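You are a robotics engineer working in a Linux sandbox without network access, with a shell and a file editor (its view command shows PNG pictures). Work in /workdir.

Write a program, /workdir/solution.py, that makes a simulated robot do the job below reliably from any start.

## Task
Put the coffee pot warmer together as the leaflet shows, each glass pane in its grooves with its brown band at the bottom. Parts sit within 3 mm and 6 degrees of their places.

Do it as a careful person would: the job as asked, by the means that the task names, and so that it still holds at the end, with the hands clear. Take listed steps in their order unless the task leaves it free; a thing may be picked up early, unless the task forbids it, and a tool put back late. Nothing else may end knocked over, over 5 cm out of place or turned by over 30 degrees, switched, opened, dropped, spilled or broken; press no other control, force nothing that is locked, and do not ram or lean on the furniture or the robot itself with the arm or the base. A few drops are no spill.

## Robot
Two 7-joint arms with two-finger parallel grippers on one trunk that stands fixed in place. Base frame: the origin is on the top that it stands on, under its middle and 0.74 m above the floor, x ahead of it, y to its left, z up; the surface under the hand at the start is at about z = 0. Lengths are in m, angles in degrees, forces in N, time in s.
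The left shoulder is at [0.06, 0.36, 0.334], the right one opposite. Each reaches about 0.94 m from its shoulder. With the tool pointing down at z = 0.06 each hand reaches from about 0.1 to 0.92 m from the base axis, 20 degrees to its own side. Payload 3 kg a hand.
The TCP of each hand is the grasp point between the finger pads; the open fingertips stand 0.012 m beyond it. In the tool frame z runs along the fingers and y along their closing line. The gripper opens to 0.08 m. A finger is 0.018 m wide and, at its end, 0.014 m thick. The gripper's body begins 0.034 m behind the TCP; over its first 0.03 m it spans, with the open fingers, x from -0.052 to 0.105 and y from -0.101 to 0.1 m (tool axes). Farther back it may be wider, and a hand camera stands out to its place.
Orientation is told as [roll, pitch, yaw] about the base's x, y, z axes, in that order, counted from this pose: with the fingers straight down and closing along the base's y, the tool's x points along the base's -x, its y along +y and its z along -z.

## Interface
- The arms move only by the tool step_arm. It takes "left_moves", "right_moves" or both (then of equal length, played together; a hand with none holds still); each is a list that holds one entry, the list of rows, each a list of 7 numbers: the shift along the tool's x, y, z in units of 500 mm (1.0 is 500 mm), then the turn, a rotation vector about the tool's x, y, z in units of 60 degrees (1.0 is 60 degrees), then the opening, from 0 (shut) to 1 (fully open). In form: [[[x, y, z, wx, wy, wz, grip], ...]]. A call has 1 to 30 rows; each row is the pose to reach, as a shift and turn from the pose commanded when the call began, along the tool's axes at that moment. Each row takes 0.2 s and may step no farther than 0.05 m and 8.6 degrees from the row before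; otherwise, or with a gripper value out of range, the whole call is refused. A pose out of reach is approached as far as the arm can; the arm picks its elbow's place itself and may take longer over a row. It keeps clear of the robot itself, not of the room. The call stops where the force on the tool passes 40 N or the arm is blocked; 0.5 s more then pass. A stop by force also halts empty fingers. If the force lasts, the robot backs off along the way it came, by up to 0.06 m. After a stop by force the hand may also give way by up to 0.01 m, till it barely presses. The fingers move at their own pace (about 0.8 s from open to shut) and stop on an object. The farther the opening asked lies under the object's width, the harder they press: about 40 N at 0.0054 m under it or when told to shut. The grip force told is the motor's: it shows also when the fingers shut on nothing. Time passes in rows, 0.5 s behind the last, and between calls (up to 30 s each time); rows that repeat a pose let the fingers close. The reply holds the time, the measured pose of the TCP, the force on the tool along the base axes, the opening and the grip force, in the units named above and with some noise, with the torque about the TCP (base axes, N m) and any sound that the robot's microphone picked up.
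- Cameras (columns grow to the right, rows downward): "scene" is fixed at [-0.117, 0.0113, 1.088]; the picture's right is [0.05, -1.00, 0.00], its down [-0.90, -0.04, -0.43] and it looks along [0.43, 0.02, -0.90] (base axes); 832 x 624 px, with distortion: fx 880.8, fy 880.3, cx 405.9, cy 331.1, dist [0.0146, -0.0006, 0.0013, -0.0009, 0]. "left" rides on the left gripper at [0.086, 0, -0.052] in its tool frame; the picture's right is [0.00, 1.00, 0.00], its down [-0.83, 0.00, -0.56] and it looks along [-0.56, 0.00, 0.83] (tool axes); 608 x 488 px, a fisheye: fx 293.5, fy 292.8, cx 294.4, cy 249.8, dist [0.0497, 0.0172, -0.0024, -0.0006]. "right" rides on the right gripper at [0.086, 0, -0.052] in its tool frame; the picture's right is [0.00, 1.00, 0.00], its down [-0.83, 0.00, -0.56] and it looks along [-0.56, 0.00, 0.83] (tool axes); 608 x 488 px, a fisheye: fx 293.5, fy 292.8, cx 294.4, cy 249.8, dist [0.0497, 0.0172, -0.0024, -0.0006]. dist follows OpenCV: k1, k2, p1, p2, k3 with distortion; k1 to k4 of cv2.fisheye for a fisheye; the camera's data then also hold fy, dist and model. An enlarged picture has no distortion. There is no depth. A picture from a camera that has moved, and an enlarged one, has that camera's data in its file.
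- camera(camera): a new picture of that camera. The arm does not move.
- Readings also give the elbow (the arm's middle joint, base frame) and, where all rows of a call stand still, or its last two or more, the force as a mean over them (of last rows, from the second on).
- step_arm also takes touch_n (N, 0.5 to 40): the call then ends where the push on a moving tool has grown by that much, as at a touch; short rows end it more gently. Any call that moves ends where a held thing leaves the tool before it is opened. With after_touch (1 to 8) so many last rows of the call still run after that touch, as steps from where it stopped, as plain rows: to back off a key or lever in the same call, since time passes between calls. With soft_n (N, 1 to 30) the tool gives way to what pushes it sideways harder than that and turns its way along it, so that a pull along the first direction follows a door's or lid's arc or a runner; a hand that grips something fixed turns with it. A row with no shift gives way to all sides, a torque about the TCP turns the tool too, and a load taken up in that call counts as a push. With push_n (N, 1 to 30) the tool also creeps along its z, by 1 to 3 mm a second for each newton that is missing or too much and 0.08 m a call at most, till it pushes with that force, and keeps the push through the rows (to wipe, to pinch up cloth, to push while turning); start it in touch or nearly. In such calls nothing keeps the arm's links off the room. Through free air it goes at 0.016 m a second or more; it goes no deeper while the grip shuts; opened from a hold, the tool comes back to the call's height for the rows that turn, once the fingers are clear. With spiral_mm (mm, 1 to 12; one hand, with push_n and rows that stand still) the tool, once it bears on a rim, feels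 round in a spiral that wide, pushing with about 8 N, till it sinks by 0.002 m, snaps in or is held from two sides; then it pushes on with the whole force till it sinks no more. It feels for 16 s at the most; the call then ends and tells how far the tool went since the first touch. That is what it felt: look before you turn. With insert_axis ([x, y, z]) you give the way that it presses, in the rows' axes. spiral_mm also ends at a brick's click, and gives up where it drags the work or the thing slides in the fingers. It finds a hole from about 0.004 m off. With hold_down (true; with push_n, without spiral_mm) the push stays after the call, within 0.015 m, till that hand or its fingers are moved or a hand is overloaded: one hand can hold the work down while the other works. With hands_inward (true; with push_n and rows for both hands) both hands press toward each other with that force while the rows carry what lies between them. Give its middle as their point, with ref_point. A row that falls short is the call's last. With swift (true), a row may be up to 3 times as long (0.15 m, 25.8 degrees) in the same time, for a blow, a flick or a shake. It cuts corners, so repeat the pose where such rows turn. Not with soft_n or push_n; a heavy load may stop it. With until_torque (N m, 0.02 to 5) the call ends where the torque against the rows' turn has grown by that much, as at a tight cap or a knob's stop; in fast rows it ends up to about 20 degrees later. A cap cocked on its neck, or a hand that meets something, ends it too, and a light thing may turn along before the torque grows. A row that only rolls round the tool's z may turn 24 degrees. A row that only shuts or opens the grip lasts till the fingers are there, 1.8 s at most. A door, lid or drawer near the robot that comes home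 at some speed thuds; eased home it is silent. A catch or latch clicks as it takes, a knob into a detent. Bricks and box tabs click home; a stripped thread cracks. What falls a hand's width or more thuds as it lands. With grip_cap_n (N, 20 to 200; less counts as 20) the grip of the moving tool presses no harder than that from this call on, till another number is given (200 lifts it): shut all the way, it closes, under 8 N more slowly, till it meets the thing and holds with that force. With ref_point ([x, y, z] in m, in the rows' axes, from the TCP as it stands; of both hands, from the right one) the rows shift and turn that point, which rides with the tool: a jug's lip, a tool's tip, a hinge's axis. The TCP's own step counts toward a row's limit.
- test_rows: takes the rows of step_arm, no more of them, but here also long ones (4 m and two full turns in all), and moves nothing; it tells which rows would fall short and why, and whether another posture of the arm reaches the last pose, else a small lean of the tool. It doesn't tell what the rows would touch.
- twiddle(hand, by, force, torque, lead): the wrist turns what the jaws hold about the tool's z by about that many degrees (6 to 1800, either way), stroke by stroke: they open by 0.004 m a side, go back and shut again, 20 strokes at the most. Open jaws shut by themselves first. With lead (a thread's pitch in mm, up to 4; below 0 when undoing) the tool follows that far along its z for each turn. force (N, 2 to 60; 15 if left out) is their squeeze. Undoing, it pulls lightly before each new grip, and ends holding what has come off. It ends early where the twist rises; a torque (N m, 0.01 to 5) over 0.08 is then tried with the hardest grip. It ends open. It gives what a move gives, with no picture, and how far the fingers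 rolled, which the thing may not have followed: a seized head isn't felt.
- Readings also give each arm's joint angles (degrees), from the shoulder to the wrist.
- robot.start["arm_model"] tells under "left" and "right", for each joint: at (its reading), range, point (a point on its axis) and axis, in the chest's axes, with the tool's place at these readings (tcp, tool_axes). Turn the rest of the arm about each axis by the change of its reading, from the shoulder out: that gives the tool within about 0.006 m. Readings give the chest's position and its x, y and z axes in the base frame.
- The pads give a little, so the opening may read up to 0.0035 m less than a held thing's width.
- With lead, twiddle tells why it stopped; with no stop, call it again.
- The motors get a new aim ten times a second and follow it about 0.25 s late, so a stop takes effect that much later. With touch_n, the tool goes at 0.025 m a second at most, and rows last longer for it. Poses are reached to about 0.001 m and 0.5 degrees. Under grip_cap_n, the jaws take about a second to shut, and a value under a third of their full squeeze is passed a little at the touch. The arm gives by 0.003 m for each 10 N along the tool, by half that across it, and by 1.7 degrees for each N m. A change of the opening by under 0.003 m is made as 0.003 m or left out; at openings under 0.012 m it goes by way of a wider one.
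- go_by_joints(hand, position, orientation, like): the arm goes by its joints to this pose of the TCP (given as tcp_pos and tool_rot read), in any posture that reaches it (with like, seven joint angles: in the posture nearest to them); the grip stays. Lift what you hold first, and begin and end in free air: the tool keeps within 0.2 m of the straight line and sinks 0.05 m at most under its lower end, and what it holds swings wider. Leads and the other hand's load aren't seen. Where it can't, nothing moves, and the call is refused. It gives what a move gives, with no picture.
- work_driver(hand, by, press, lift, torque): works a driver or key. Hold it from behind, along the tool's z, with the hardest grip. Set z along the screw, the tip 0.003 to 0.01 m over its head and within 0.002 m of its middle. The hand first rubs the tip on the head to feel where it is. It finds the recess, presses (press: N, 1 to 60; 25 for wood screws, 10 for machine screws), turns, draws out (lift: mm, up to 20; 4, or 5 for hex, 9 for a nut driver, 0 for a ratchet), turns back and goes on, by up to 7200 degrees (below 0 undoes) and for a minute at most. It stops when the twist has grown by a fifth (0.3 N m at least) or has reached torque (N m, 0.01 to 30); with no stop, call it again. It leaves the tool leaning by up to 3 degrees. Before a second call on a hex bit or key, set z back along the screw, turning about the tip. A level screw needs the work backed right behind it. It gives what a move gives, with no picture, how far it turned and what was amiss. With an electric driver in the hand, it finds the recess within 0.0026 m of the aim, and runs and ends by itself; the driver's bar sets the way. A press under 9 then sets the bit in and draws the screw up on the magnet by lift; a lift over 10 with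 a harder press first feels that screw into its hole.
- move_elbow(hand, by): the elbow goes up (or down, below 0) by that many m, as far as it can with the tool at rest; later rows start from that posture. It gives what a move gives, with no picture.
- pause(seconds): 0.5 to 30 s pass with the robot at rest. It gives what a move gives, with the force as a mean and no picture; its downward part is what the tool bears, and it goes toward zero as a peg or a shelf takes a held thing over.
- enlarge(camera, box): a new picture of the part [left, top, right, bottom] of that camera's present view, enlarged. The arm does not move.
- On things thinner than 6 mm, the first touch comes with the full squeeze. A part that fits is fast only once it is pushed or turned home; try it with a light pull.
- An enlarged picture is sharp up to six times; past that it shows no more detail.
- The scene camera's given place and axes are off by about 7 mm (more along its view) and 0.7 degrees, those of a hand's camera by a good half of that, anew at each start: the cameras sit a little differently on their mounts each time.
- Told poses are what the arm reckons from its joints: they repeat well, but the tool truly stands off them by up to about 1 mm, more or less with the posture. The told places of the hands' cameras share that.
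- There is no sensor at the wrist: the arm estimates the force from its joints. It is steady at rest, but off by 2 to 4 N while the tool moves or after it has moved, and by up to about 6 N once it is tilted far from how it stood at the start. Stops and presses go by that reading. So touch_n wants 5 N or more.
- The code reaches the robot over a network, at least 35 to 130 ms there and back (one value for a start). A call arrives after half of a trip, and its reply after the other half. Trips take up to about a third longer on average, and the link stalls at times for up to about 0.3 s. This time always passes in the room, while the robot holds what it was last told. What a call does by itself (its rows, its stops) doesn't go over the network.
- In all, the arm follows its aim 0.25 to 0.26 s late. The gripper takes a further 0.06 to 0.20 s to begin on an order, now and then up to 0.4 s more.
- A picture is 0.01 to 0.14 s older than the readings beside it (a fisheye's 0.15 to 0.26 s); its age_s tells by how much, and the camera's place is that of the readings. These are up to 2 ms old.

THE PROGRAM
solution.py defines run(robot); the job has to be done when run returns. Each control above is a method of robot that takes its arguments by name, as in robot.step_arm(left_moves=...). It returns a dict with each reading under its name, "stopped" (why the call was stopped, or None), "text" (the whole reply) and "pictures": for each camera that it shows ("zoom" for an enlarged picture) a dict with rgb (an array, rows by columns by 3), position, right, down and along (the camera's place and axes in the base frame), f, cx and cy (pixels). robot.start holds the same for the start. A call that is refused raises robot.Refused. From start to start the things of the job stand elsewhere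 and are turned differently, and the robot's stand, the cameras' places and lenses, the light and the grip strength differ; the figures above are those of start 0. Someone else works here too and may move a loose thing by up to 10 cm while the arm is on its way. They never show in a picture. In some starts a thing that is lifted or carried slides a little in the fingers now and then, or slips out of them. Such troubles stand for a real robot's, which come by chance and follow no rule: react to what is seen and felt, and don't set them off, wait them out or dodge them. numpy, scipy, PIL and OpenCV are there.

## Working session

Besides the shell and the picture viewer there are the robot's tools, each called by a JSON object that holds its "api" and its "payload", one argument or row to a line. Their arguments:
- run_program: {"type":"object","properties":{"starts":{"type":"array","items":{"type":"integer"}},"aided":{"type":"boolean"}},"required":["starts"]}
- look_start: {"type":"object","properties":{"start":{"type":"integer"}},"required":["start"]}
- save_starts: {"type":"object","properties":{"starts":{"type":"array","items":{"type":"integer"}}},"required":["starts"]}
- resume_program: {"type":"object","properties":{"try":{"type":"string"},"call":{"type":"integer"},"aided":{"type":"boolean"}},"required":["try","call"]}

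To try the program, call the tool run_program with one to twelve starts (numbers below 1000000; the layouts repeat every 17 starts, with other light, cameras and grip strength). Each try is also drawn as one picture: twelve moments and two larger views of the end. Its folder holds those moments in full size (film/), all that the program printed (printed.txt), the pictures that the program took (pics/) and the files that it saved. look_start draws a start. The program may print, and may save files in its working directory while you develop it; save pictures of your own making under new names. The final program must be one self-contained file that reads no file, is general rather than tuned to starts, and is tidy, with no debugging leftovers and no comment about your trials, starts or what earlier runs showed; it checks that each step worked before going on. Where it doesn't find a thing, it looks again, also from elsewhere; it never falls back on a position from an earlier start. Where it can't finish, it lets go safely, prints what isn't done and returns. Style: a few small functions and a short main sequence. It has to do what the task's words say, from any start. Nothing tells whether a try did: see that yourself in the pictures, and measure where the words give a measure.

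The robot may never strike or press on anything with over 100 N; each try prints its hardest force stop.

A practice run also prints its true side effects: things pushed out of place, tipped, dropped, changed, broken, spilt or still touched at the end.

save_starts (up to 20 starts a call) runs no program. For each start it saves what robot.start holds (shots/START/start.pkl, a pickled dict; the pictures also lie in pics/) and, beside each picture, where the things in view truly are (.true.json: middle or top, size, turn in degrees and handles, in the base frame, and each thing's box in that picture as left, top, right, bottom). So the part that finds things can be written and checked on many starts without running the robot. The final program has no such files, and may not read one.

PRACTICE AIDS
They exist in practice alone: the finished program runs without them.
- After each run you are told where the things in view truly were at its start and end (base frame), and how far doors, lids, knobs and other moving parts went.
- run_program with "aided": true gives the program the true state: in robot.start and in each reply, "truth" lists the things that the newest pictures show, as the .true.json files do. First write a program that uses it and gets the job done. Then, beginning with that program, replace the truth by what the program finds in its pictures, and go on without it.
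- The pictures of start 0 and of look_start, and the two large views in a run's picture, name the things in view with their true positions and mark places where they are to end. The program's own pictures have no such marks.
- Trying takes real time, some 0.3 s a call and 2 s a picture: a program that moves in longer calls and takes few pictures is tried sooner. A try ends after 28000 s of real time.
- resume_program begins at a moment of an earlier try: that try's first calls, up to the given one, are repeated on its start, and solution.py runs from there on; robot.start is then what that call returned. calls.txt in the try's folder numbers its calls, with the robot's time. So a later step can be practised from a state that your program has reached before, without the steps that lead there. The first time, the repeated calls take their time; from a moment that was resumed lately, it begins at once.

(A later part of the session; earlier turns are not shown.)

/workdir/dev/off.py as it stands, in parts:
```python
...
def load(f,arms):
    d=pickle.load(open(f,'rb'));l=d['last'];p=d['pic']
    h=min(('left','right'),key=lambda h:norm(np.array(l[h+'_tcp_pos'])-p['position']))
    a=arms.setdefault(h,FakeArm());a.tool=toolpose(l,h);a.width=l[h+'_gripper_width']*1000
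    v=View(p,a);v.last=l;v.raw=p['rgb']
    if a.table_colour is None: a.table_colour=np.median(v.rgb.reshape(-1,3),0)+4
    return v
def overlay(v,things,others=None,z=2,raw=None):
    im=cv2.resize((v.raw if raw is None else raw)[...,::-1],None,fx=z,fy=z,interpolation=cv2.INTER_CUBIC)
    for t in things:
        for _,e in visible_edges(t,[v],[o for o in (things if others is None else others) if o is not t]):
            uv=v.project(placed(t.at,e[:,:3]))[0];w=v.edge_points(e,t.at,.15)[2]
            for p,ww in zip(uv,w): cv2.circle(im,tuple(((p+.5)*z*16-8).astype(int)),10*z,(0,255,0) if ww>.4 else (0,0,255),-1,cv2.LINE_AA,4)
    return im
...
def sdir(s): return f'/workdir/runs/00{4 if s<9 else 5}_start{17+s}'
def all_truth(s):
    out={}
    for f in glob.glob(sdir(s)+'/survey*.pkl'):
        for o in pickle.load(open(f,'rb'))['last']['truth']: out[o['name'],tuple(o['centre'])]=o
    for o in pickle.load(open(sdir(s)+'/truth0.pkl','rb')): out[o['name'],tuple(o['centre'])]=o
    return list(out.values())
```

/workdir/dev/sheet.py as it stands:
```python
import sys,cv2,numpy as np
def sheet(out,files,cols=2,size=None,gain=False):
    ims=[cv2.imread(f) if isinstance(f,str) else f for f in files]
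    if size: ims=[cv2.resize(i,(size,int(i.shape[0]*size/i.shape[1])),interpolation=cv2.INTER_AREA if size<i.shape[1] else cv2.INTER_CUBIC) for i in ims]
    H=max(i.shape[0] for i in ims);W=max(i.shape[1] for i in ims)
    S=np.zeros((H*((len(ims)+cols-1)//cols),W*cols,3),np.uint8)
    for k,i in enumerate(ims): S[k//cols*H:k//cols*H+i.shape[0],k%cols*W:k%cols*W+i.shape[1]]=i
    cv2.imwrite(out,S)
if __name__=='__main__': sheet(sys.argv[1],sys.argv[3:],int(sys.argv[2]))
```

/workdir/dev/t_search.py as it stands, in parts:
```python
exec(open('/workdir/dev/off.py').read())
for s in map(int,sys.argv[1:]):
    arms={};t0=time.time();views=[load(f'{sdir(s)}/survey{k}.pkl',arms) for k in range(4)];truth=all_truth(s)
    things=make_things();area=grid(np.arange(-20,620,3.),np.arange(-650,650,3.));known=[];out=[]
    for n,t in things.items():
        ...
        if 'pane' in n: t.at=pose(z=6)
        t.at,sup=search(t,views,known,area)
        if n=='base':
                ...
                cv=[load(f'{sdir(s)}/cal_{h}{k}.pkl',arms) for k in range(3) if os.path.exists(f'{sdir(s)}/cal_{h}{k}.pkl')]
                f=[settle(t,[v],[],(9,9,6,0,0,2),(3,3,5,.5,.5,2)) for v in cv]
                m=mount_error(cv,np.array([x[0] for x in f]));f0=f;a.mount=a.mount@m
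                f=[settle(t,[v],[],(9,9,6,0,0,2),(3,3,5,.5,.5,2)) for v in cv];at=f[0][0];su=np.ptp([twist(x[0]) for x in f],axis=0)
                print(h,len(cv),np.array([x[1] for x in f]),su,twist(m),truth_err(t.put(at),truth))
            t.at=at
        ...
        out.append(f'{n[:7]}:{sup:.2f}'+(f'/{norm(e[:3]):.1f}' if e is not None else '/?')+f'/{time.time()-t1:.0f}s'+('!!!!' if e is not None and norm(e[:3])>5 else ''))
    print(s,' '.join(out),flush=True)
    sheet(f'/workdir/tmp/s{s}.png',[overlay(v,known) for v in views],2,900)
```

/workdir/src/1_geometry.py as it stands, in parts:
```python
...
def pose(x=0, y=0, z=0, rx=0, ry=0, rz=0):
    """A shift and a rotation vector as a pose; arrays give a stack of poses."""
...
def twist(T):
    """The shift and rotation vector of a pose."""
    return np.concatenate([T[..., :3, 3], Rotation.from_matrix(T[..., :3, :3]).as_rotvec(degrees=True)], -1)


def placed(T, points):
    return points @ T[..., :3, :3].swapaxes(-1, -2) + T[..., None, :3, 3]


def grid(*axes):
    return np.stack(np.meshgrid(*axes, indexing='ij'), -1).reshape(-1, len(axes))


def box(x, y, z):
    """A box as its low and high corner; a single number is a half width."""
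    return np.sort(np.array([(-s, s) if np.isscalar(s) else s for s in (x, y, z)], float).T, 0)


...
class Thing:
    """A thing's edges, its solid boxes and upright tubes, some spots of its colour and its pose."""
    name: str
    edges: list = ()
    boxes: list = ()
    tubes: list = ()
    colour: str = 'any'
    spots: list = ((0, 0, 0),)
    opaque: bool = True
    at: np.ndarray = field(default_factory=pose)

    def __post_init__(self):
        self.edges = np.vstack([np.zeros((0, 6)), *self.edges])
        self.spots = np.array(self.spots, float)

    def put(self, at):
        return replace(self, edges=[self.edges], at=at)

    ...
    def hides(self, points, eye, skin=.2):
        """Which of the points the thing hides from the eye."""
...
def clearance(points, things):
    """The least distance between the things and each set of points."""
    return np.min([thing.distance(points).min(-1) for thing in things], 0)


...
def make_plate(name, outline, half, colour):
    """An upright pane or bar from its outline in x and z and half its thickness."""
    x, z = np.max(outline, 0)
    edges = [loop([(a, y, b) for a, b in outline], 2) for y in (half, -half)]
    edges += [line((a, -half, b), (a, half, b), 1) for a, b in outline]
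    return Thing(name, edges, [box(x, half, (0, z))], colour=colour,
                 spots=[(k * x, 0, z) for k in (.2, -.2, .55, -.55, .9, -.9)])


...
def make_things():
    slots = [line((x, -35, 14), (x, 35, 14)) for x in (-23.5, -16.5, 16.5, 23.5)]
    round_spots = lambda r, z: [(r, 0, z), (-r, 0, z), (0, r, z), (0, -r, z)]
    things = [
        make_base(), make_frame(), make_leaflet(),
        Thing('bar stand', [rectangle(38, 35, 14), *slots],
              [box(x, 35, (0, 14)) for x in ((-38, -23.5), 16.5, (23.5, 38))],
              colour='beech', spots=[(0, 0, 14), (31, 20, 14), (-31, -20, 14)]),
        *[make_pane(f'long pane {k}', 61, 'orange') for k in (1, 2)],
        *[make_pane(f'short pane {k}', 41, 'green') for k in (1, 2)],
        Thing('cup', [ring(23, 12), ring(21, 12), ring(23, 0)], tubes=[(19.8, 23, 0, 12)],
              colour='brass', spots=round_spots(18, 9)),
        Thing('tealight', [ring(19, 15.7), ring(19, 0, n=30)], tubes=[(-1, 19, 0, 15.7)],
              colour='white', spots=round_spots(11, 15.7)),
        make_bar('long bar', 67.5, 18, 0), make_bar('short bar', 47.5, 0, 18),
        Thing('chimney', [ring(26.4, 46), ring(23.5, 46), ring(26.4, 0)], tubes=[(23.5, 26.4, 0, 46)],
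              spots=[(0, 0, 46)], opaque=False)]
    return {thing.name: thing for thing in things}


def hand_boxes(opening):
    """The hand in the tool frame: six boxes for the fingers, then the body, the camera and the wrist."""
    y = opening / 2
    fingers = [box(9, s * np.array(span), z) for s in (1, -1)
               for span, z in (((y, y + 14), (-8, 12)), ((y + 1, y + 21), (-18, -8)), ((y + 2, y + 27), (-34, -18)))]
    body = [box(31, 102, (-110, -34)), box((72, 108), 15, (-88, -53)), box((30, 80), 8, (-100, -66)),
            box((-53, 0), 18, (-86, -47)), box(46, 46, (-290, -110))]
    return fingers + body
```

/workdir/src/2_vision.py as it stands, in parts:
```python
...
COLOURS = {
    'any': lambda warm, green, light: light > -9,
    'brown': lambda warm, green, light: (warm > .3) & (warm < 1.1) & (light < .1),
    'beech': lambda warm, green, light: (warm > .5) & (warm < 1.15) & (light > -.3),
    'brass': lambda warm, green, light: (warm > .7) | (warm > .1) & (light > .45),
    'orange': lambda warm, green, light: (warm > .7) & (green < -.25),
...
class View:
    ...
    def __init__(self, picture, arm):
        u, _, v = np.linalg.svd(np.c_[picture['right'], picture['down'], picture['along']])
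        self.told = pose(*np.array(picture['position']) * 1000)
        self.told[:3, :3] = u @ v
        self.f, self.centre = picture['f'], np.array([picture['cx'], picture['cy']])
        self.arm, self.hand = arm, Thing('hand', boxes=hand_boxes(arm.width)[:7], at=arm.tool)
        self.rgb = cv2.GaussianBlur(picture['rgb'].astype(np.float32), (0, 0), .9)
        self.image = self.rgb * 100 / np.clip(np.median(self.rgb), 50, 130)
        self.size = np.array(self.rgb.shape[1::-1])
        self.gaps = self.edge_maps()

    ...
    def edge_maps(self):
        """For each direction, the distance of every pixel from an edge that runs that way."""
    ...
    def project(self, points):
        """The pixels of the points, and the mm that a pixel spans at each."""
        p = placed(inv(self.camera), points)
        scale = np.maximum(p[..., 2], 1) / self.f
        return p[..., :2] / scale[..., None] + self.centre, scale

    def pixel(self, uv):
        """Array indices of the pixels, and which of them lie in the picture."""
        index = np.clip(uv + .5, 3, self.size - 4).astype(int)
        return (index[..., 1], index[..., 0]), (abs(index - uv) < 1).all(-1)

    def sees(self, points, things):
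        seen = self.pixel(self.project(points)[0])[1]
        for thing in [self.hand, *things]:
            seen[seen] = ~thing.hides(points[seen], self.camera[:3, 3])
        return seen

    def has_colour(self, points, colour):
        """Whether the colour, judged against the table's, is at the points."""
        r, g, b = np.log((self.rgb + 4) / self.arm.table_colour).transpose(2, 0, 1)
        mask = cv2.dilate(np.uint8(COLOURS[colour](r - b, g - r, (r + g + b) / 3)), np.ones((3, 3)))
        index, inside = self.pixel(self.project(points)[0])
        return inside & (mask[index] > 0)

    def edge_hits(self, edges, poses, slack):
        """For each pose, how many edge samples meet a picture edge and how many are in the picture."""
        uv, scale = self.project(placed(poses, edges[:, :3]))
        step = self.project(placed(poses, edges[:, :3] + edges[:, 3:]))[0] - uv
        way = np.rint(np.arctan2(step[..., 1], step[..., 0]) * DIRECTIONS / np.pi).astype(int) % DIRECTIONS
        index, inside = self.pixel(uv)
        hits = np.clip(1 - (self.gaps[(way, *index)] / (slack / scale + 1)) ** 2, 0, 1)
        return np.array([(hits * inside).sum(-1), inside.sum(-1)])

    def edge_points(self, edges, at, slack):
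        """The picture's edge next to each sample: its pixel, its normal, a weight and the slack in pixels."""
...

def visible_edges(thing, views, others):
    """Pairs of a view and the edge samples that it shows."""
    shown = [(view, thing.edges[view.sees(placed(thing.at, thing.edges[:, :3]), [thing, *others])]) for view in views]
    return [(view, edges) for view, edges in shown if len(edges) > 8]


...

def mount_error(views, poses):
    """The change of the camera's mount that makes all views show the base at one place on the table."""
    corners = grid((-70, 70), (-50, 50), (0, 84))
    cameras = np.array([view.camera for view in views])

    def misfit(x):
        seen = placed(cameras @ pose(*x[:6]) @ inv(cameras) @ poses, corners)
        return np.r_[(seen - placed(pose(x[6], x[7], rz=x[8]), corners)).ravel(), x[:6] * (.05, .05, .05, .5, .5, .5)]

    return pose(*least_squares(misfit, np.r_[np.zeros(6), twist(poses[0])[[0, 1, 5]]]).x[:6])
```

View /workdir/tmp/a.png

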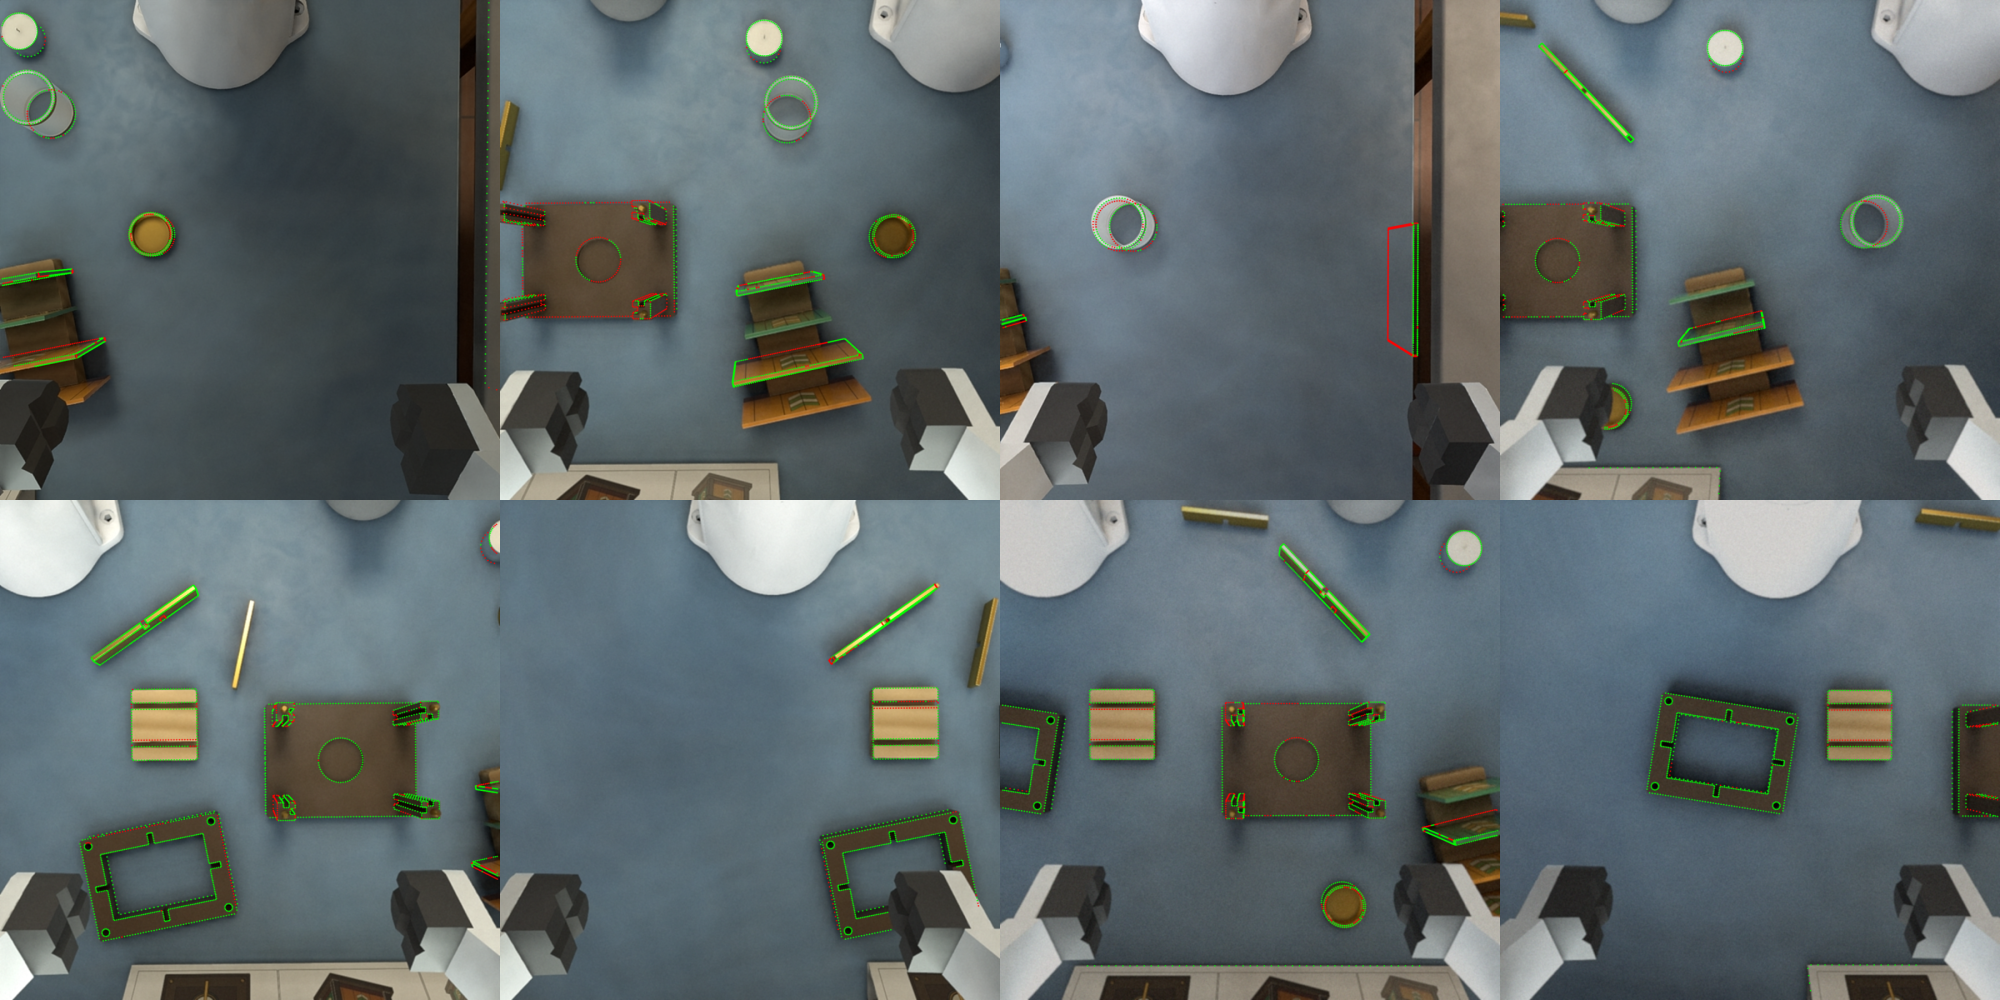

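```bash
cd /workdir && python - <<'EOF'
s=open('src/2_vision.py').read()
a=s.index('def visible_edges(');b=s.index('def mount_error(')
s=s[:a]+'''def visible_edges(thing, view, others):
    return thing.edges[view.sees(placed(thing.at, thing.edges[:, :3]), [thing, *others])]


def rank(poses, edges, views, slack, samples):
    """The poses, sorted by the share of the edges that the pictures bear out."""
    edges, scores = edges[np.linspace(0, len(edges) - 1, samples).astype(int)], []
    for part in np.array_split(poses, len(poses) // 4000 + 1):
        hits, count = sum(view.edge_hits(edges, part, slack) for view in views)
        scores.append(hits / (count + .3 * samples))
    return poses[np.argsort(-np.concatenate(scores), kind='stable')]


def fit(thing, view, others, play):
    """Fits the thing's pose to the picture, each freedom within about its play.

    Gives the pose and its support: the share of the thing's visible edges that were found.
    """
    x = np.zeros(6)
    for slack in (1, .7, .5, .35, .25, .15, .15):
        trials = thing.at @ pose(*(x + np.eye(7, 6, -1) * .01).T)
        edges = visible_edges(thing.put(trials[0]), view, others)
        if len(edges) < 12:
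            return thing.at, 0
        found, normal, weight, spread = view.edge_points(edges, trials[0], slack)
        miss = ((found - view.project(placed(trials, edges[:, :3]))[0]) * normal).sum(-1) * weight ** .5 / spread
        slopes = np.r_[(miss[0] - miss[1:]).T / .01, np.eye(6) / play]
        x += np.linalg.lstsq(slopes, np.r_[miss[0], -x / play], rcond=None)[0]
    return thing.at @ pose(*x), weight.sum() / (len(weight) + 10)


def settle(thing, view, others, reach, play):
    """The best pose within reach (in each freedom) of the thing's, and its support."""
    edges, at, reach = visible_edges(thing, view, others), thing.at, np.array(reach, float)
    while len(edges) and reach[:3].max() > 1:
        shifts = grid(*[np.linspace(-r, r, 7 if r else 1) for r in reach])
        shifts = shifts[np.argsort(norm(shifts, axis=1))]
        at = rank(at @ pose(*shifts.T), edges, [view], reach[:3].max() / 3, 150)[0]
        reach /= 2.5
    return fit(thing.put(at), view, others, play)


def guesses(thing, views, others, area):
    """Poses in the area (rows of x and y) where the thing's colour and outline show, best first."""
    anchors = np.c_[area, np.full(len(area), placed(thing.at, thing.spots)[0, 2])]
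    likely = np.zeros(len(anchors), bool)
    for view in views:
        match = view.has_colour(anchors, thing.colour)
        likely[match] |= view.sees(anchors[match], others)
    rest = pose(*-placed(thing.at, thing.spots)[0, :2]) @ thing.at
    yaws = [0] if thing.tubes else np.arange(0, 360, 4)
    poses = (pose(*anchors[likely, :2].T)[:, None] @ pose(rz=yaws) @ rest).reshape(-1, 4, 4)
    for spot in thing.spots[1:3]:
        poses = poses[np.any([view.has_colour(placed(poses, spot[None])[:, 0], thing.colour) for view in views], 0)]
    points = placed(thing.at, thing.edges[:, :3])
    hidden = [thing.hides(points, thing.at[:3, 3] + eye) for eye in grid((-200, 200), (-200, 200), (500,))]
    outline = thing.edges[~np.any(hidden, 0) & (abs(thing.edges[:, 3:] @ thing.at[2, :3]) < .9)]
    poses = rank(poses, outline, views, 4, 14)[:8000]
    poses = poses[clearance(placed(poses, thing.spots), others) > 3]
    return rank(poses, outline, views, 4, 60)


def search(thing, views, others, area):
    """Looks for the thing all over the area; gives the best pose and its support."""
    poses, best = guesses(thing, views, others, area), (thing.at, 0)
    turn = 0 if thing.tubes else 3
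    for _ in range(6):
        if not len(poses):
            break
        guess = thing.put(poses[0])
        shown = np.array([len(visible_edges(guess, view, others)) for view in views]) ** 2 + 1e-6
        fits = [settle(guess, view, others, (5, 5, 0, 0, 0, turn), (3, 3, .3, .1, .1, turn + .01)) for view in views]
        support = np.array([found[1] for found in fits])
        at = fits[np.argmax(support * shown)][0]
        spots = placed(at, thing.spots)
        coloured = np.any([view.has_colour(spots, thing.colour) for view in views], 0).sum()
        seen = np.any([view.sees(spots, others) for view in views], 0).sum()
        share = min(coloured / max(seen, len(spots) * .6), 1) * (clearance(spots, others) > 2)
        best = max(best, (at, np.average(support, weights=shown) * share), key=lambda found: found[1])
        poses = poses[norm(poses[:, :2, 3] - poses[0, :2, 3], axis=1) > 8]
    return best


'''+s[b:]
open('src/2_vision.py','w').write(s)
s=open('src/1_geometry.py').read()
s=s.replace("for x in (-23.5, -16.5, 16.5, 23.5)]","for x in (-23, -17, 17, 23)]").replace("((-38, -23.5), 16.5, (23.5, 38))","((-38, -23), 17, (23, 38))")
s=s.replace('''def hand_boxes(''','''def make_robot():
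    """The pole and the two arms' columns."""
    column = [(-1, 88, 0, 60), (-1, 75, 0, 140), (-1, 65, 0, 230), (-1, 125, 230, 420)]
    return [Thing('pole', boxes=[box((-200, 75), 30, (70, 140))], tubes=[(-1, 52, 0, 330)]),
            *[Thing('column', tubes=column, at=pose(60, y)) for y in (360, -360)]]


def hand_boxes(''')
open('src/1_geometry.py','w').write(s)
s=open('dev/off.py').read()
s=s.replace("for _,e in visible_edges(t,[v],[o for o in (things if others is None else others) if o is not t]):","e=visible_edges(t,v,[o for o in (things if others is None else others) if o is not t])\n        if len(e):")
open('dev/off.py','w').write(s)
s=open('dev/t_search.py').read()
s=s.replace("settle(t,[v],[],(9,9,6,0,0,2)","settle(t,v,[],(15,15,12,0,0,2)").replace("known=[]","known=make_robot()").replace("np.arange(-650,650,3.)","np.arange(-620,570,3.)").replace("search(t,views,known,area)","search(t,views,known,area[(area[:,0]>380)&(abs(area[:,1])<400)] if n=='leaflet' else area)")
s=s.replace("print(h,len(cv)","if min(x[1] for x in f0+f)<.6 or su[:3].max()>.6: print(h,len(cv)").replace("overlay(v,known)","overlay(v,known[3:])")
open('dev/t_search.py','w').write(s)
EOF
(python dev/t_search.py 0 1 2 3 4 5 6 7 8 > tmp/o1 2>&1 &  OMP_NUM_THREADS=1 python dev/t_search.py 9 10 11 12 13 14 15 16 > tmp/o2 2>&1; wait); cat tmp/o1 tmp/o2
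```

```text
0 base:0.71/0.8/6s frame:0.83/0.8/2s leaflet:0.72/8.5/1s!!!! bar sta:0.68/0.6/1s long pa:0.74/0.6/2s long pa:0.67/0.5/2s short p:0.80/0.4/1s short p:0.66/0.6/1s cup:0.66/0.7/1s tealigh:0.72/0.8/1s long ba:0.77/0.9/2s short b:0.78/0.9/2s chimney:0.73/0.6/2s
1 base:0.68/1.1/6s frame:0.85/1.2/2s leaflet:0.77/3.2/1s bar sta:0.70/1.3/1s long pa:0.79/1.5/2s long pa:0.73/1.7/2s short p:0.78/2.0/1s short p:0.65/1.2/1s cup:0.72/1.7/1s tealigh:0.67/2.3/1s long ba:0.64/1.7/2s short b:0.79/1.3/2s chimney:0.75/2.3/2s
2 base:0.68/0.2/6s frame:0.76/2.1/2s leaflet:0.72/10.3/1s!!!! bar sta:0.71/1.3/1s long pa:0.70/1.6/2s long pa:0.33/21.2/2s!!!! short p:0.67/1.5/1s short p:0.65/1.0/1s cup:0.69/1.5/1s tealigh:0.70/1.8/1s long ba:0.78/1.2/3s short b:0.75/0.4/3s chimney:0.75/1.8/2s
3 base:0.46/0.9/6s frame:0.76/2.3/2s leaflet:0.76/7.3/1s!!!! bar sta:0.70/2.2/1s long pa:0.37/438.2/2s!!!! long pa:0.71/2.2/2s short p:0.60/2.2/1s short p:0.56/2.5/1s cup:0.63/2.2/1s tealigh:0.68/1.5/1s long ba:0.89/1.6/2s short b:0.80/1.8/2s chimney:0.70/0.9/2s
4 base:0.73/0.3/5s frame:0.83/1.2/2s leaflet:0.76/2.9/1s bar sta:0.69/0.5/2s long pa:0.66/1.6/2s long pa:0.65/1.8/2s short p:0.79/0.8/1s short p:0.67/1.6/1s cup:0.68/0.8/1s tealigh:0.65/1.7/1s long ba:0.74/2.4/2s short b:0.70/1.2/2s chimney:0.73/1.9/2s
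5 base:0.72/0.4/5s frame:0.84/1.6/2s leaflet:0.76/2.3/1s bar sta:0.69/1.0/1s long pa:0.77/1.9/2s long pa:0.78/1.5/2s short p:0.67/1.4/1s short p:0.63/1.5/1s cup:0.69/0.4/1s tealigh:0.68/1.5/1s long ba:0.67/4.5/2s short b:0.69/0.5/2s chimney:0.72/3.6/2s
6 base:0.66/1.0/5s frame:0.85/3.2/2s leaflet:0.69/4.1/1s bar sta:0.69/2.7/1s long pa:0.76/2.9/2s long pa:0.69/2.1/2s short p:0.70/0.4/1s short p:0.59/0.7/1s cup:0.83/1.7/1s tealigh:0.72/3.6/1s long ba:0.78/2.0/3s short b:0.65/3.4/4s chimney:0.68/1.8/3s
7 base:0.71/1.3/7s frame:0.80/2.1/2s leaflet:0.78/4.4/2s bar sta:0.70/1.8/2s long pa:0.37/860.3/3s!!!! long pa:0.30/0.7/3s short p:0.66/1.6/1s short p:0.66/1.6/1s cup:0.62/2.0/1s tealigh:0.73/0.7/1s long ba:0.75/0.8/3s short b:0.79/1.9/4s chimney:0.74/0.7/3s
left 3 [0.5  0.79 0.8 ] [0.13 0.89 3.36 0.22 0.25 0.58] [ 0.71 -0.81 -0.26  0.45 -0.01 -0.01] [-0.56 -0.17  3.37  0.42]
8 base:0.70/1.5/8s frame:0.79/3.4/3s leaflet:0.66/10.7/1s!!!! bar sta:0.74/3.0/1s long pa:0.63/2.1/2s long pa:0.44/207.5/2s!!!! short p:0.74/1.8/1s short p:0.58/3.4/1s cup:0.62/2.9/1s tealigh:0.69/3.5/1s long ba:0.67/3.7/2s short b:0.85/1.8/4s chimney:0.72/2.1/3s
9 base:0.77/1.6/6s frame:0.85/3.2/3s leaflet:0.73/9.5/2s!!!! bar sta:0.69/2.8/2s long pa:0.76/3.0/2s long pa:0.73/2.9/2s short p:0.64/2.5/1s short p:0.53/2.4/1s cup:0.72/2.1/1s tealigh:0.71/2.5/1s long ba:0.82/1.7/2s short b:0.78/3.6/2s chimney:0.72/1.4/2s
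10 base:0.73/0.9/6s frame:0.84/0.9/2s leaflet:0.76/2.8/1s bar sta:0.69/1.4/1s long pa:0.28/370.2/2s!!!! long pa:0.27/16.4/2s!!!! short p:0.68/1.3/1s short p:0.64/1.6/1s cup:0.77/1.7/1s tealigh:0.71/1.4/1s long ba:0.80/1.5/2s short b:0.74/1.8/2s chimney:0.76/2.5/2s
11 base:0.65/0.8/6s frame:0.81/1.1/2s leaflet:0.68/11.9/1s!!!! bar sta:0.68/1.6/1s long pa:0.78/1.9/2s long pa:0.75/1.4/2s short p:0.65/1.7/1s short p:0.56/2.4/1s cup:0.78/0.4/1s tealigh:0.69/1.9/1s long ba:0.80/2.0/2s short b:0.65/1.7/2s chimney:0.69/1.4/2s
12 base:0.71/0.5/5s frame:0.86/0.8/2s leaflet:0.75/7.4/1s!!!! bar sta:0.67/1.1/1s long pa:0.28/428.0/2s!!!! long pa:0.76/0.9/2s short p:0.70/1.0/1s short p:0.67/0.9/1s cup:0.79/0.5/1s tealigh:0.71/0.9/1s long ba:0.84/7.0/2s!!!! short b:0.72/0.3/2s chimney:0.74/0.4/2s
left 3 [0.71 0.73 0.74] [0.18 0.19 0.6  0.07 0.06 0.04] [ 2.28 -1.58 -1.46  0.16  0.22  0.05] [-0.56  0.21 -0.26  0.01]
13 base:0.70/0.4/6s frame:0.74/1.1/2s leaflet:0.79/2.8/1s bar sta:0.68/1.0/1s long pa:0.67/1.3/2s long pa:0.32/10.6/2s!!!! short p:0.65/1.1/1s short p:0.65/1.0/1s cup:0.70/0.6/1s tealigh:0.74/0.2/1s long ba:0.73/1.7/2s short b:0.72/0.9/2s chimney:0.74/1.4/2s
14 base:0.76/0.6/6s frame:0.79/0.8/2s leaflet:0.73/8.0/2s!!!! bar sta:0.70/3.0/1s long pa:0.73/2.4/2s long pa:0.67/2.0/2s short p:0.77/2.6/1s short p:0.52/0.1/1s cup:0.68/0.6/1s tealigh:0.70/2.5/1s long ba:0.88/2.7/2s short b:0.48/401.3/2s!!!! chimney:0.72/1.0/2s
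15 base:0.68/0.7/5s frame:0.78/1.3/2s leaflet:0.77/2.6/1s bar sta:0.71/1.9/1s long pa:0.63/2.1/2s long pa:0.61/1.9/2s short p:0.66/2.9/1s short p:0.62/1.8/2s cup:0.58/1.7/1s tealigh:0.69/1.2/1s long ba:0.74/2.1/3s short b:0.74/2.3/3s chimney:0.74/1.9/2s
left 3 [0.75 0.78 0.76] [0.01 0.03 0.69 0.1  0.04 0.03] [ 3.12  2.14 -1.97 -0.26 -0.08 -0.1 ] [ 0.47 -0.7  -0.46 -0.16]
16 base:0.70/1.8/8s frame:0.81/2.6/4s leaflet:0.72/11.2/2s!!!! bar sta:0.69/2.6/2s long pa:0.69/2.1/3s long pa:0.32/825.0/2s!!!! short p:0.78/2.6/1s short p:0.65/2.0/1s cup:0.64/2.8/1s tealigh:0.70/2.9/1s long ba:0.76/2.2/4s short b:0.74/1.5/4s chimney:0.70/2.2/4s
```

```bash
cd /workdir && cat > dev/t_pane.py <<'EOF'
exec(open('/workdir/dev/off.py').read())
ims=[]
for s in map(int,sys.argv[1:]):
    arms={};views=[load(f'{sdir(s)}/survey{k}.pkl',arms) for k in range(4)];truth=all_truth(s)
    t=make_things()['long pane 1']
    for o in truth:
        if 'orange' in o['name']:
            t.at=pose(*np.array(o['centre'][:2])*1000,6,rz=o['yaw']);r=[]
            for v in views:
                at,su=settle(t,v,[],(7,7,0,0,0,2),(3,3,.3,.1,.1,2));r.append((round(float(su),2),len(visible_edges(t,v,[])),''.join('01'[int(k)] for k in v.has_colour(placed(at,t.spots),'orange'))))
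            print(s,r)
    v=views[1];uv=v.project(t.at[None,:3,3])[0][0].astype(int);u,w=np.clip(uv-[120,150],0,608-240);ims.append(cv2.resize(v.raw[w:w+240,u:u+240,::-1],(480,480)))
sheet('/workdir/tmp/a.png',ims,4)
EOF
python dev/t_pane.py 2 3 7 8 10 12 13 16
```

```text
2 [(0.68, 207, '010101'), (0.67, 262, '111111'), (0.52, 53, '000000'), (0.0, 0, '000000')]
2 [(0.58, 83, '000000'), (0.69, 263, '111111'), (0.38, 12, '000000'), (0.0, 0, '000000')]
3 [(0.75, 109, '000001'), (0.59, 262, '111111'), (0.35, 65, '100000'), (0.0, 0, '000000')]
3 [(0.41, 16, '000001'), (0.6, 263, '111111'), (0.0, 7, '000000'), (0.0, 0, '000000')]
7 [(0.65, 250, '111101'), (0.56, 193, '111010'), (0.0, 0, '000000'), (0.0, 0, '000000')]
7 [(0.69, 207, '111101'), (0.64, 194, '111010'), (0.0, 0, '000000'), (0.0, 0, '000000')]
8 [(0.0, 0, '000000'), (0.61, 298, '111111'), (0.61, 270, '111110'), (0.0, 0, '000000')]
8 [(0.0, 0, '000000'), (0.64, 297, '111111'), (0.55, 162, '000010'), (0.0, 0, '000000')]
10 [(0.6, 38, '010000'), (0.77, 297, '111111'), (0.73, 87, '000000'), (0.0, 0, '000000')]
10 [(0.0, 6, '000000'), (0.79, 297, '111111'), (0.0, 1, '000000'), (0.0, 0, '000000')]
12 [(0.43, 7, '000000'), (0.78, 263, '111111'), (0.0, 7, '000000'), (0.0, 0, '000000')]
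12 [(0.0, 0, '000000'), (0.77, 263, '111111'), (0.0, 0, '000000'), (0.0, 0, '000000')]
13 [(0.0, 0, '000000'), (0.66, 298, '111111'), (0.65, 297, '111111'), (0.0, 0, '000000')]
13 [(0.0, 0, '000000'), (0.59, 218, '010101'), (0.66, 248, '111010'), (0.0, 0, '000000')]
16 [(0.69, 288, '111111'), (0.67, 298, '111111'), (0.0, 0, '000000'), (0.0, 0, '000000')]
16 [(0.57, 195, '001001'), (0.67, 298, '111111'), (0.0, 0, '000000'), (0.0, 0, '000000')]
```

View /workdir/tmp/a.png

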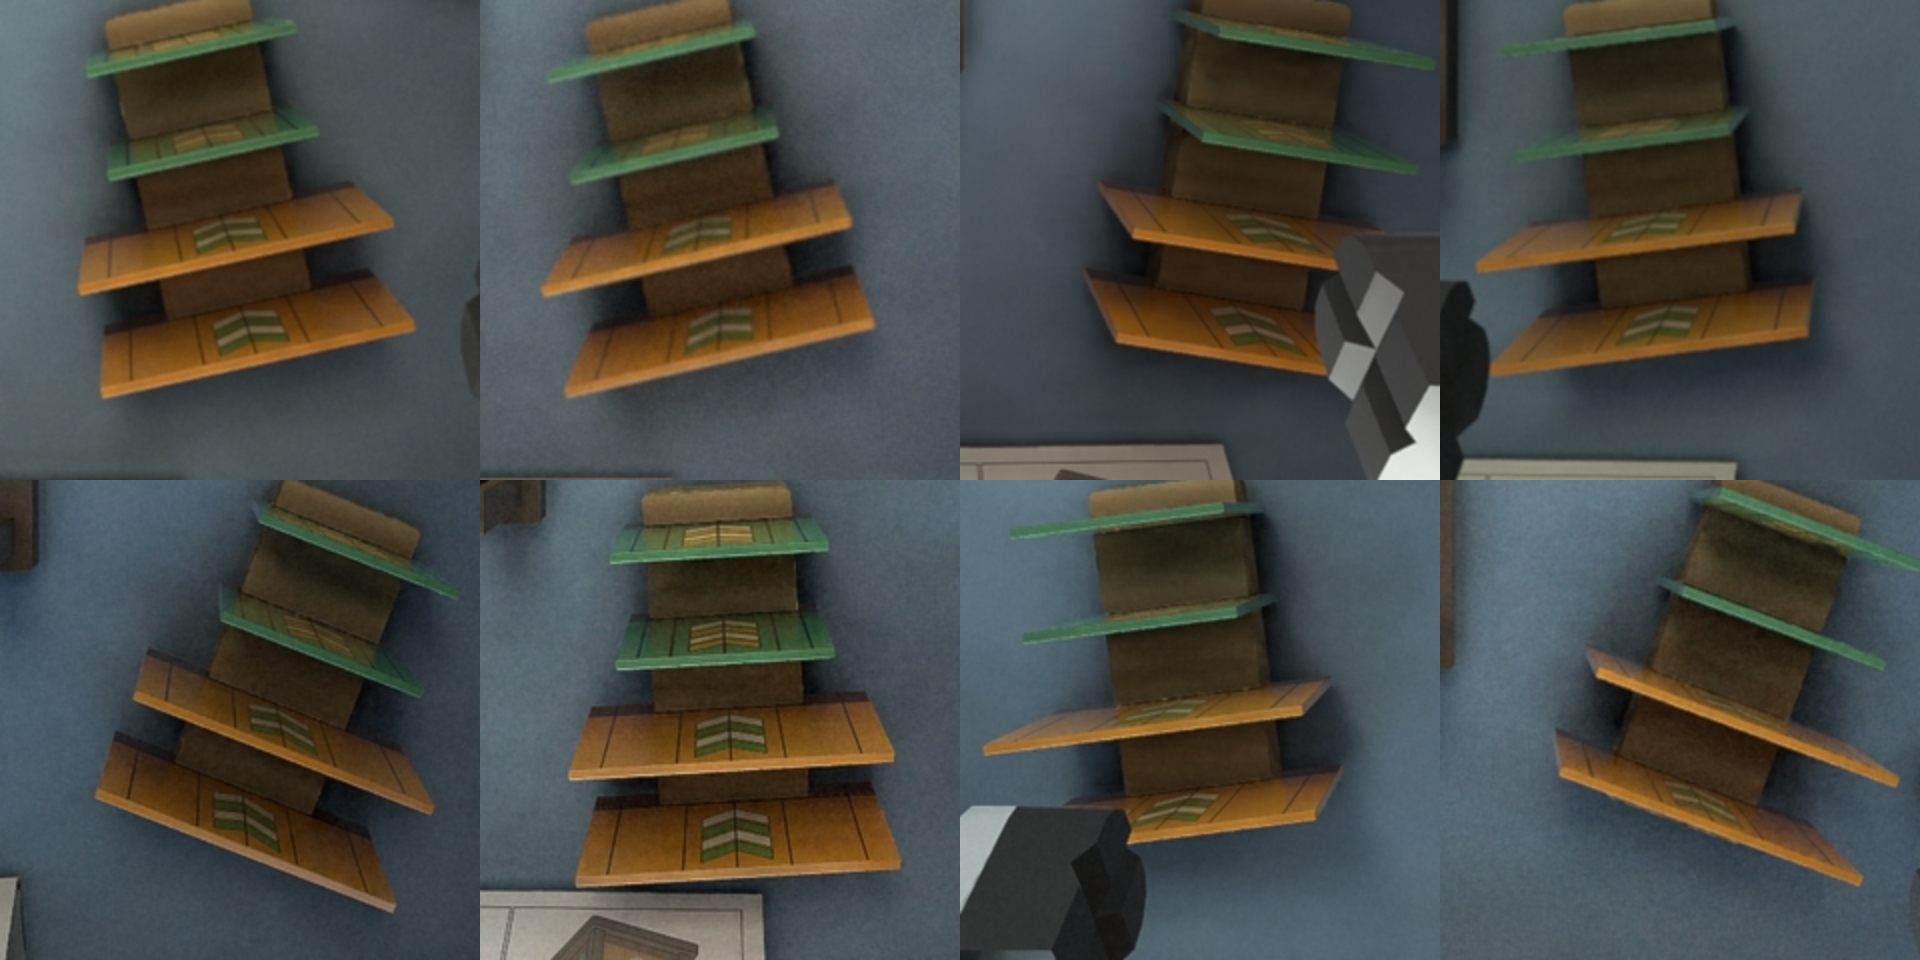

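```bash
cd /workdir && python - <<'EOF'
s=open('src/2_vision.py').read()
s=s.replace("outline = thing.edges[~np.any(hidden, 0) & (abs(thing.edges[:, 3:] @ thing.at[2, :3]) < .9)]","outline = thing.edges[np.sum(hidden, 0) < 2]")
s=s.replace("rank(poses, outline, views, 4, 14)[:8000]","rank(poses, outline, views, 4, 20)[:8000]").replace("rank(poses, outline, views, 4, 60)","rank(poses, outline, views, 3, 100)")
s=s.replace("for _ in range(6):\n        if not len(poses)","for _ in range(8):\n        if not len(poses)")
s=s.replace("    return fit(thing.put(at), view, others, play)\n","    return fit(thing.put(at), view, others, play)\n")
open('src/2_vision.py','w').write(s)
s=open('dev/t_search.py').read()
s=s.replace("    print(s,' '.join(out),flush=True)","    print(s,' '.join(o for o in out if '!' in o and 'leaf' not in o or float(o.split(':')[1][:4])<.58),f'{time.time()-t0:.0f}s',flush=True)")
open('dev/t_search.py','w').write(s)
EOF
export OMP_NUM_THREADS=1 OPENBLAS_NUM_THREADS=1; (python dev/t_search.py 0 1 2 3 4 5 6 7 8 > tmp/o1 2>&1 &  python dev/t_search.py 9 10 11 12 13 14 15 16 > tmp/o2 2>&1; wait); cat tmp/o1 tmp/o2
```

```text
0  42s
1  35s
2  40s
3 base:0.46/0.9/9s short p:0.57/2.5/1s 37s
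4  31s
5 long pa:0.27/19.1/4s!!!! 39s
6  30s
7  29s
left 3 [0.5  0.79 0.8 ] [0.13 0.89 3.36 0.22 0.25 0.58] [ 0.71 -0.81 -0.26  0.45 -0.01 -0.01] [-0.56 -0.17  3.37  0.42]
8  28s
9  38s
10 long pa:0.39/42.2/3s!!!! short p:0.32/8.1/2s!!!! short p:0.17/15.3/2s!!!! 36s
11 short p:0.55/2.4/1s 35s
12 long ba:0.80/7.4/4s!!!! 36s
left 3 [0.71 0.73 0.74] [0.18 0.19 0.61 0.06 0.07 0.04] [ 2.28 -1.58 -1.46  0.16  0.22  0.05] [-0.56  0.21 -0.26  0.01]
13 short b:0.77/552.5/2s!!!! 28s
14 short p:0.52/0.1/2s short b:0.73/437.8/3s!!!! 42s
15 short b:0.84/461.9/3s!!!! 34s
left 3 [0.75 0.78 0.76] [0.01 0.03 0.69 0.04 0.1  0.03] [ 3.12  2.14 -1.97 -0.26 -0.08 -0.1 ] [ 0.47 -0.7  -0.46 -0.16]
16  30s
```

```bash
cd /workdir && python - <<'EOF'
s=open('src/2_vision.py').read()
a=s.index("    def has_colour(");b=s.index("    def edge_hits(")
s=s[:a]+'''    def colour_vote(self, points, colour):
        """1 where the colour (judged against the table's) is at a point, -1 where not, 0 outside the picture."""
        if colour not in self.masks:
            r, g, b = np.log((self.rgb + 4) / self.arm.table_colour).transpose(2, 0, 1)
            self.masks[colour] = cv2.dilate(np.uint8(COLOURS[colour](r - b, g - r, (r + g + b) / 3)), np.ones((5, 5)))
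        index, inside = self.pixel(self.project(points)[0])
        return inside * np.where(self.masks[colour][index], 1, -1)

'''+s[b:]
s=s.replace("self.gaps = self.edge_maps()","self.gaps, self.masks = self.edge_maps(), {}")
s=s.replace("match = view.has_colour(anchors, thing.colour)","match = view.colour_vote(anchors, thing.colour) > 0")
s=s.replace('''    for spot in thing.spots[1:3]:
        poses = poses[np.any([view.has_colour(placed(poses, spot[None])[:, 0], thing.colour) for view in views], 0)]
''','''    for spot, sign in [*product(thing.spots[1:4], [1]), *product(thing.beyond, [-1])]:
        points = placed(poses, np.array([spot]))[:, 0]
        poses = poses[sign * sum(view.colour_vote(points, thing.colour) for view in views) >= 0]
''')
s=s.replace("[view.has_colour(spots, thing.colour) for view in views]","[view.colour_vote(spots, thing.colour) > 0 for view in views]")
s=s.replace("reach /= 2.5","reach /= 2")
s=s.replace("return pose(*least_squares(misfit, np.r_[np.zeros(6), twist(poses[0])[[0, 1, 5]]]).x[:6])","x = least_squares(misfit, np.r_[np.zeros(6), twist(poses[0])[[0, 1, 5]]], loss='soft_l1', f_scale=.3).x\n    return pose(*x[:6]), pose(x[6], x[7], rz=x[8])")
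s=s.replace("that makes all views show the base at one place on the table.","that makes all views show the base at one place, and that place.")
open('src/2_vision.py','w').write(s)
s=open('src/1_geometry.py').read()
s=s.replace("    opaque: bool","    beyond: list = ()\n    opaque: bool").replace("some spots of its colour and its pose","spots that have its colour,\n    spots beyond it that have not, and its pose")
s=s.replace("spots=[(k * x, 0, z) for k in (.2, -.2, .55, -.55, .9, -.9)])","spots=[(k * x, 0, z) for k in (.2, -.2, .8, -.8, .5, -.5)], beyond=[(x + 9, 0, z), (-x - 9, 0, z)])")
open('src/1_geometry.py','w').write(s)
s=open('dev/t_search.py').read()
s=s.replace("m=mount_error(cv","m,at=mount_error(cv").replace("f=[settle(t,v,[],(15,15,12,0,0,2),(3,3,5,.5,.5,2)) for v in cv];at=","f=[settle(t.put(at),v,[],(2,2,2,0,0,0),(3,3,5,.5,.5,2)) for v in cv];m2,at=mount_error(cv,np.array([x[0] for x in f]));a.mount=a.mount@m2;_=")
open('dev/t_search.py','w').write(s)
EOF
export OMP_NUM_THREADS=1 OPENBLAS_NUM_THREADS=1; (python dev/t_search.py 0 1 2 3 4 5 6 7 8 > tmp/o1 2>&1 &  python dev/t_search.py 9 10 11 12 13 14 15 16 > tmp/o2 2>&1; wait); cat tmp/o1 tmp/o2
```

```text
0  22s
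1  30s
2  27s
3 base:0.46/0.8/8s short p:0.50/4.9/1s 31s
4 short b:0.79/501.6/3s!!!! 31s
5  38s
6  38s
7  34s
8 long ba:0.74/197.4/2s!!!! 29s
9  26s
10  28s
11 short p:0.56/2.4/1s 29s
12 long ba:0.80/7.6/2s!!!! 26s
left 3 [0.71 0.73 0.74] [0.18 0.19 0.6  0.03 0.09 0.04] [ 2.33 -1.56 -1.49  0.16  0.21  0.04] [-0.63  0.2   0.    0.04]
13 short b:0.84/555.7/2s!!!! 31s
14 short p:0.52/0.2/1s short b:0.68/437.9/3s!!!! 42s
15 short b:0.85/462.1/3s!!!! 39s
left 3 [0.75 0.78 0.76] [0.04 0.05 0.69 0.01 0.13 0.03] [ 3.22  2.14 -1.91 -0.25 -0.1  -0.11] [ 0.51 -0.62  0.   -0.18]
16 long ba:0.77/342.2/3s!!!! 39s
```

```bash
cd /workdir && python -c "
import sys; sys.path.insert(0,'dev')
from sheet import sheet
sheet('tmp/a.png',['tmp/s4.png','tmp/s8.png','tmp/s14.png','tmp/s16.png'],2,900)"
```

```text
(no output)
```

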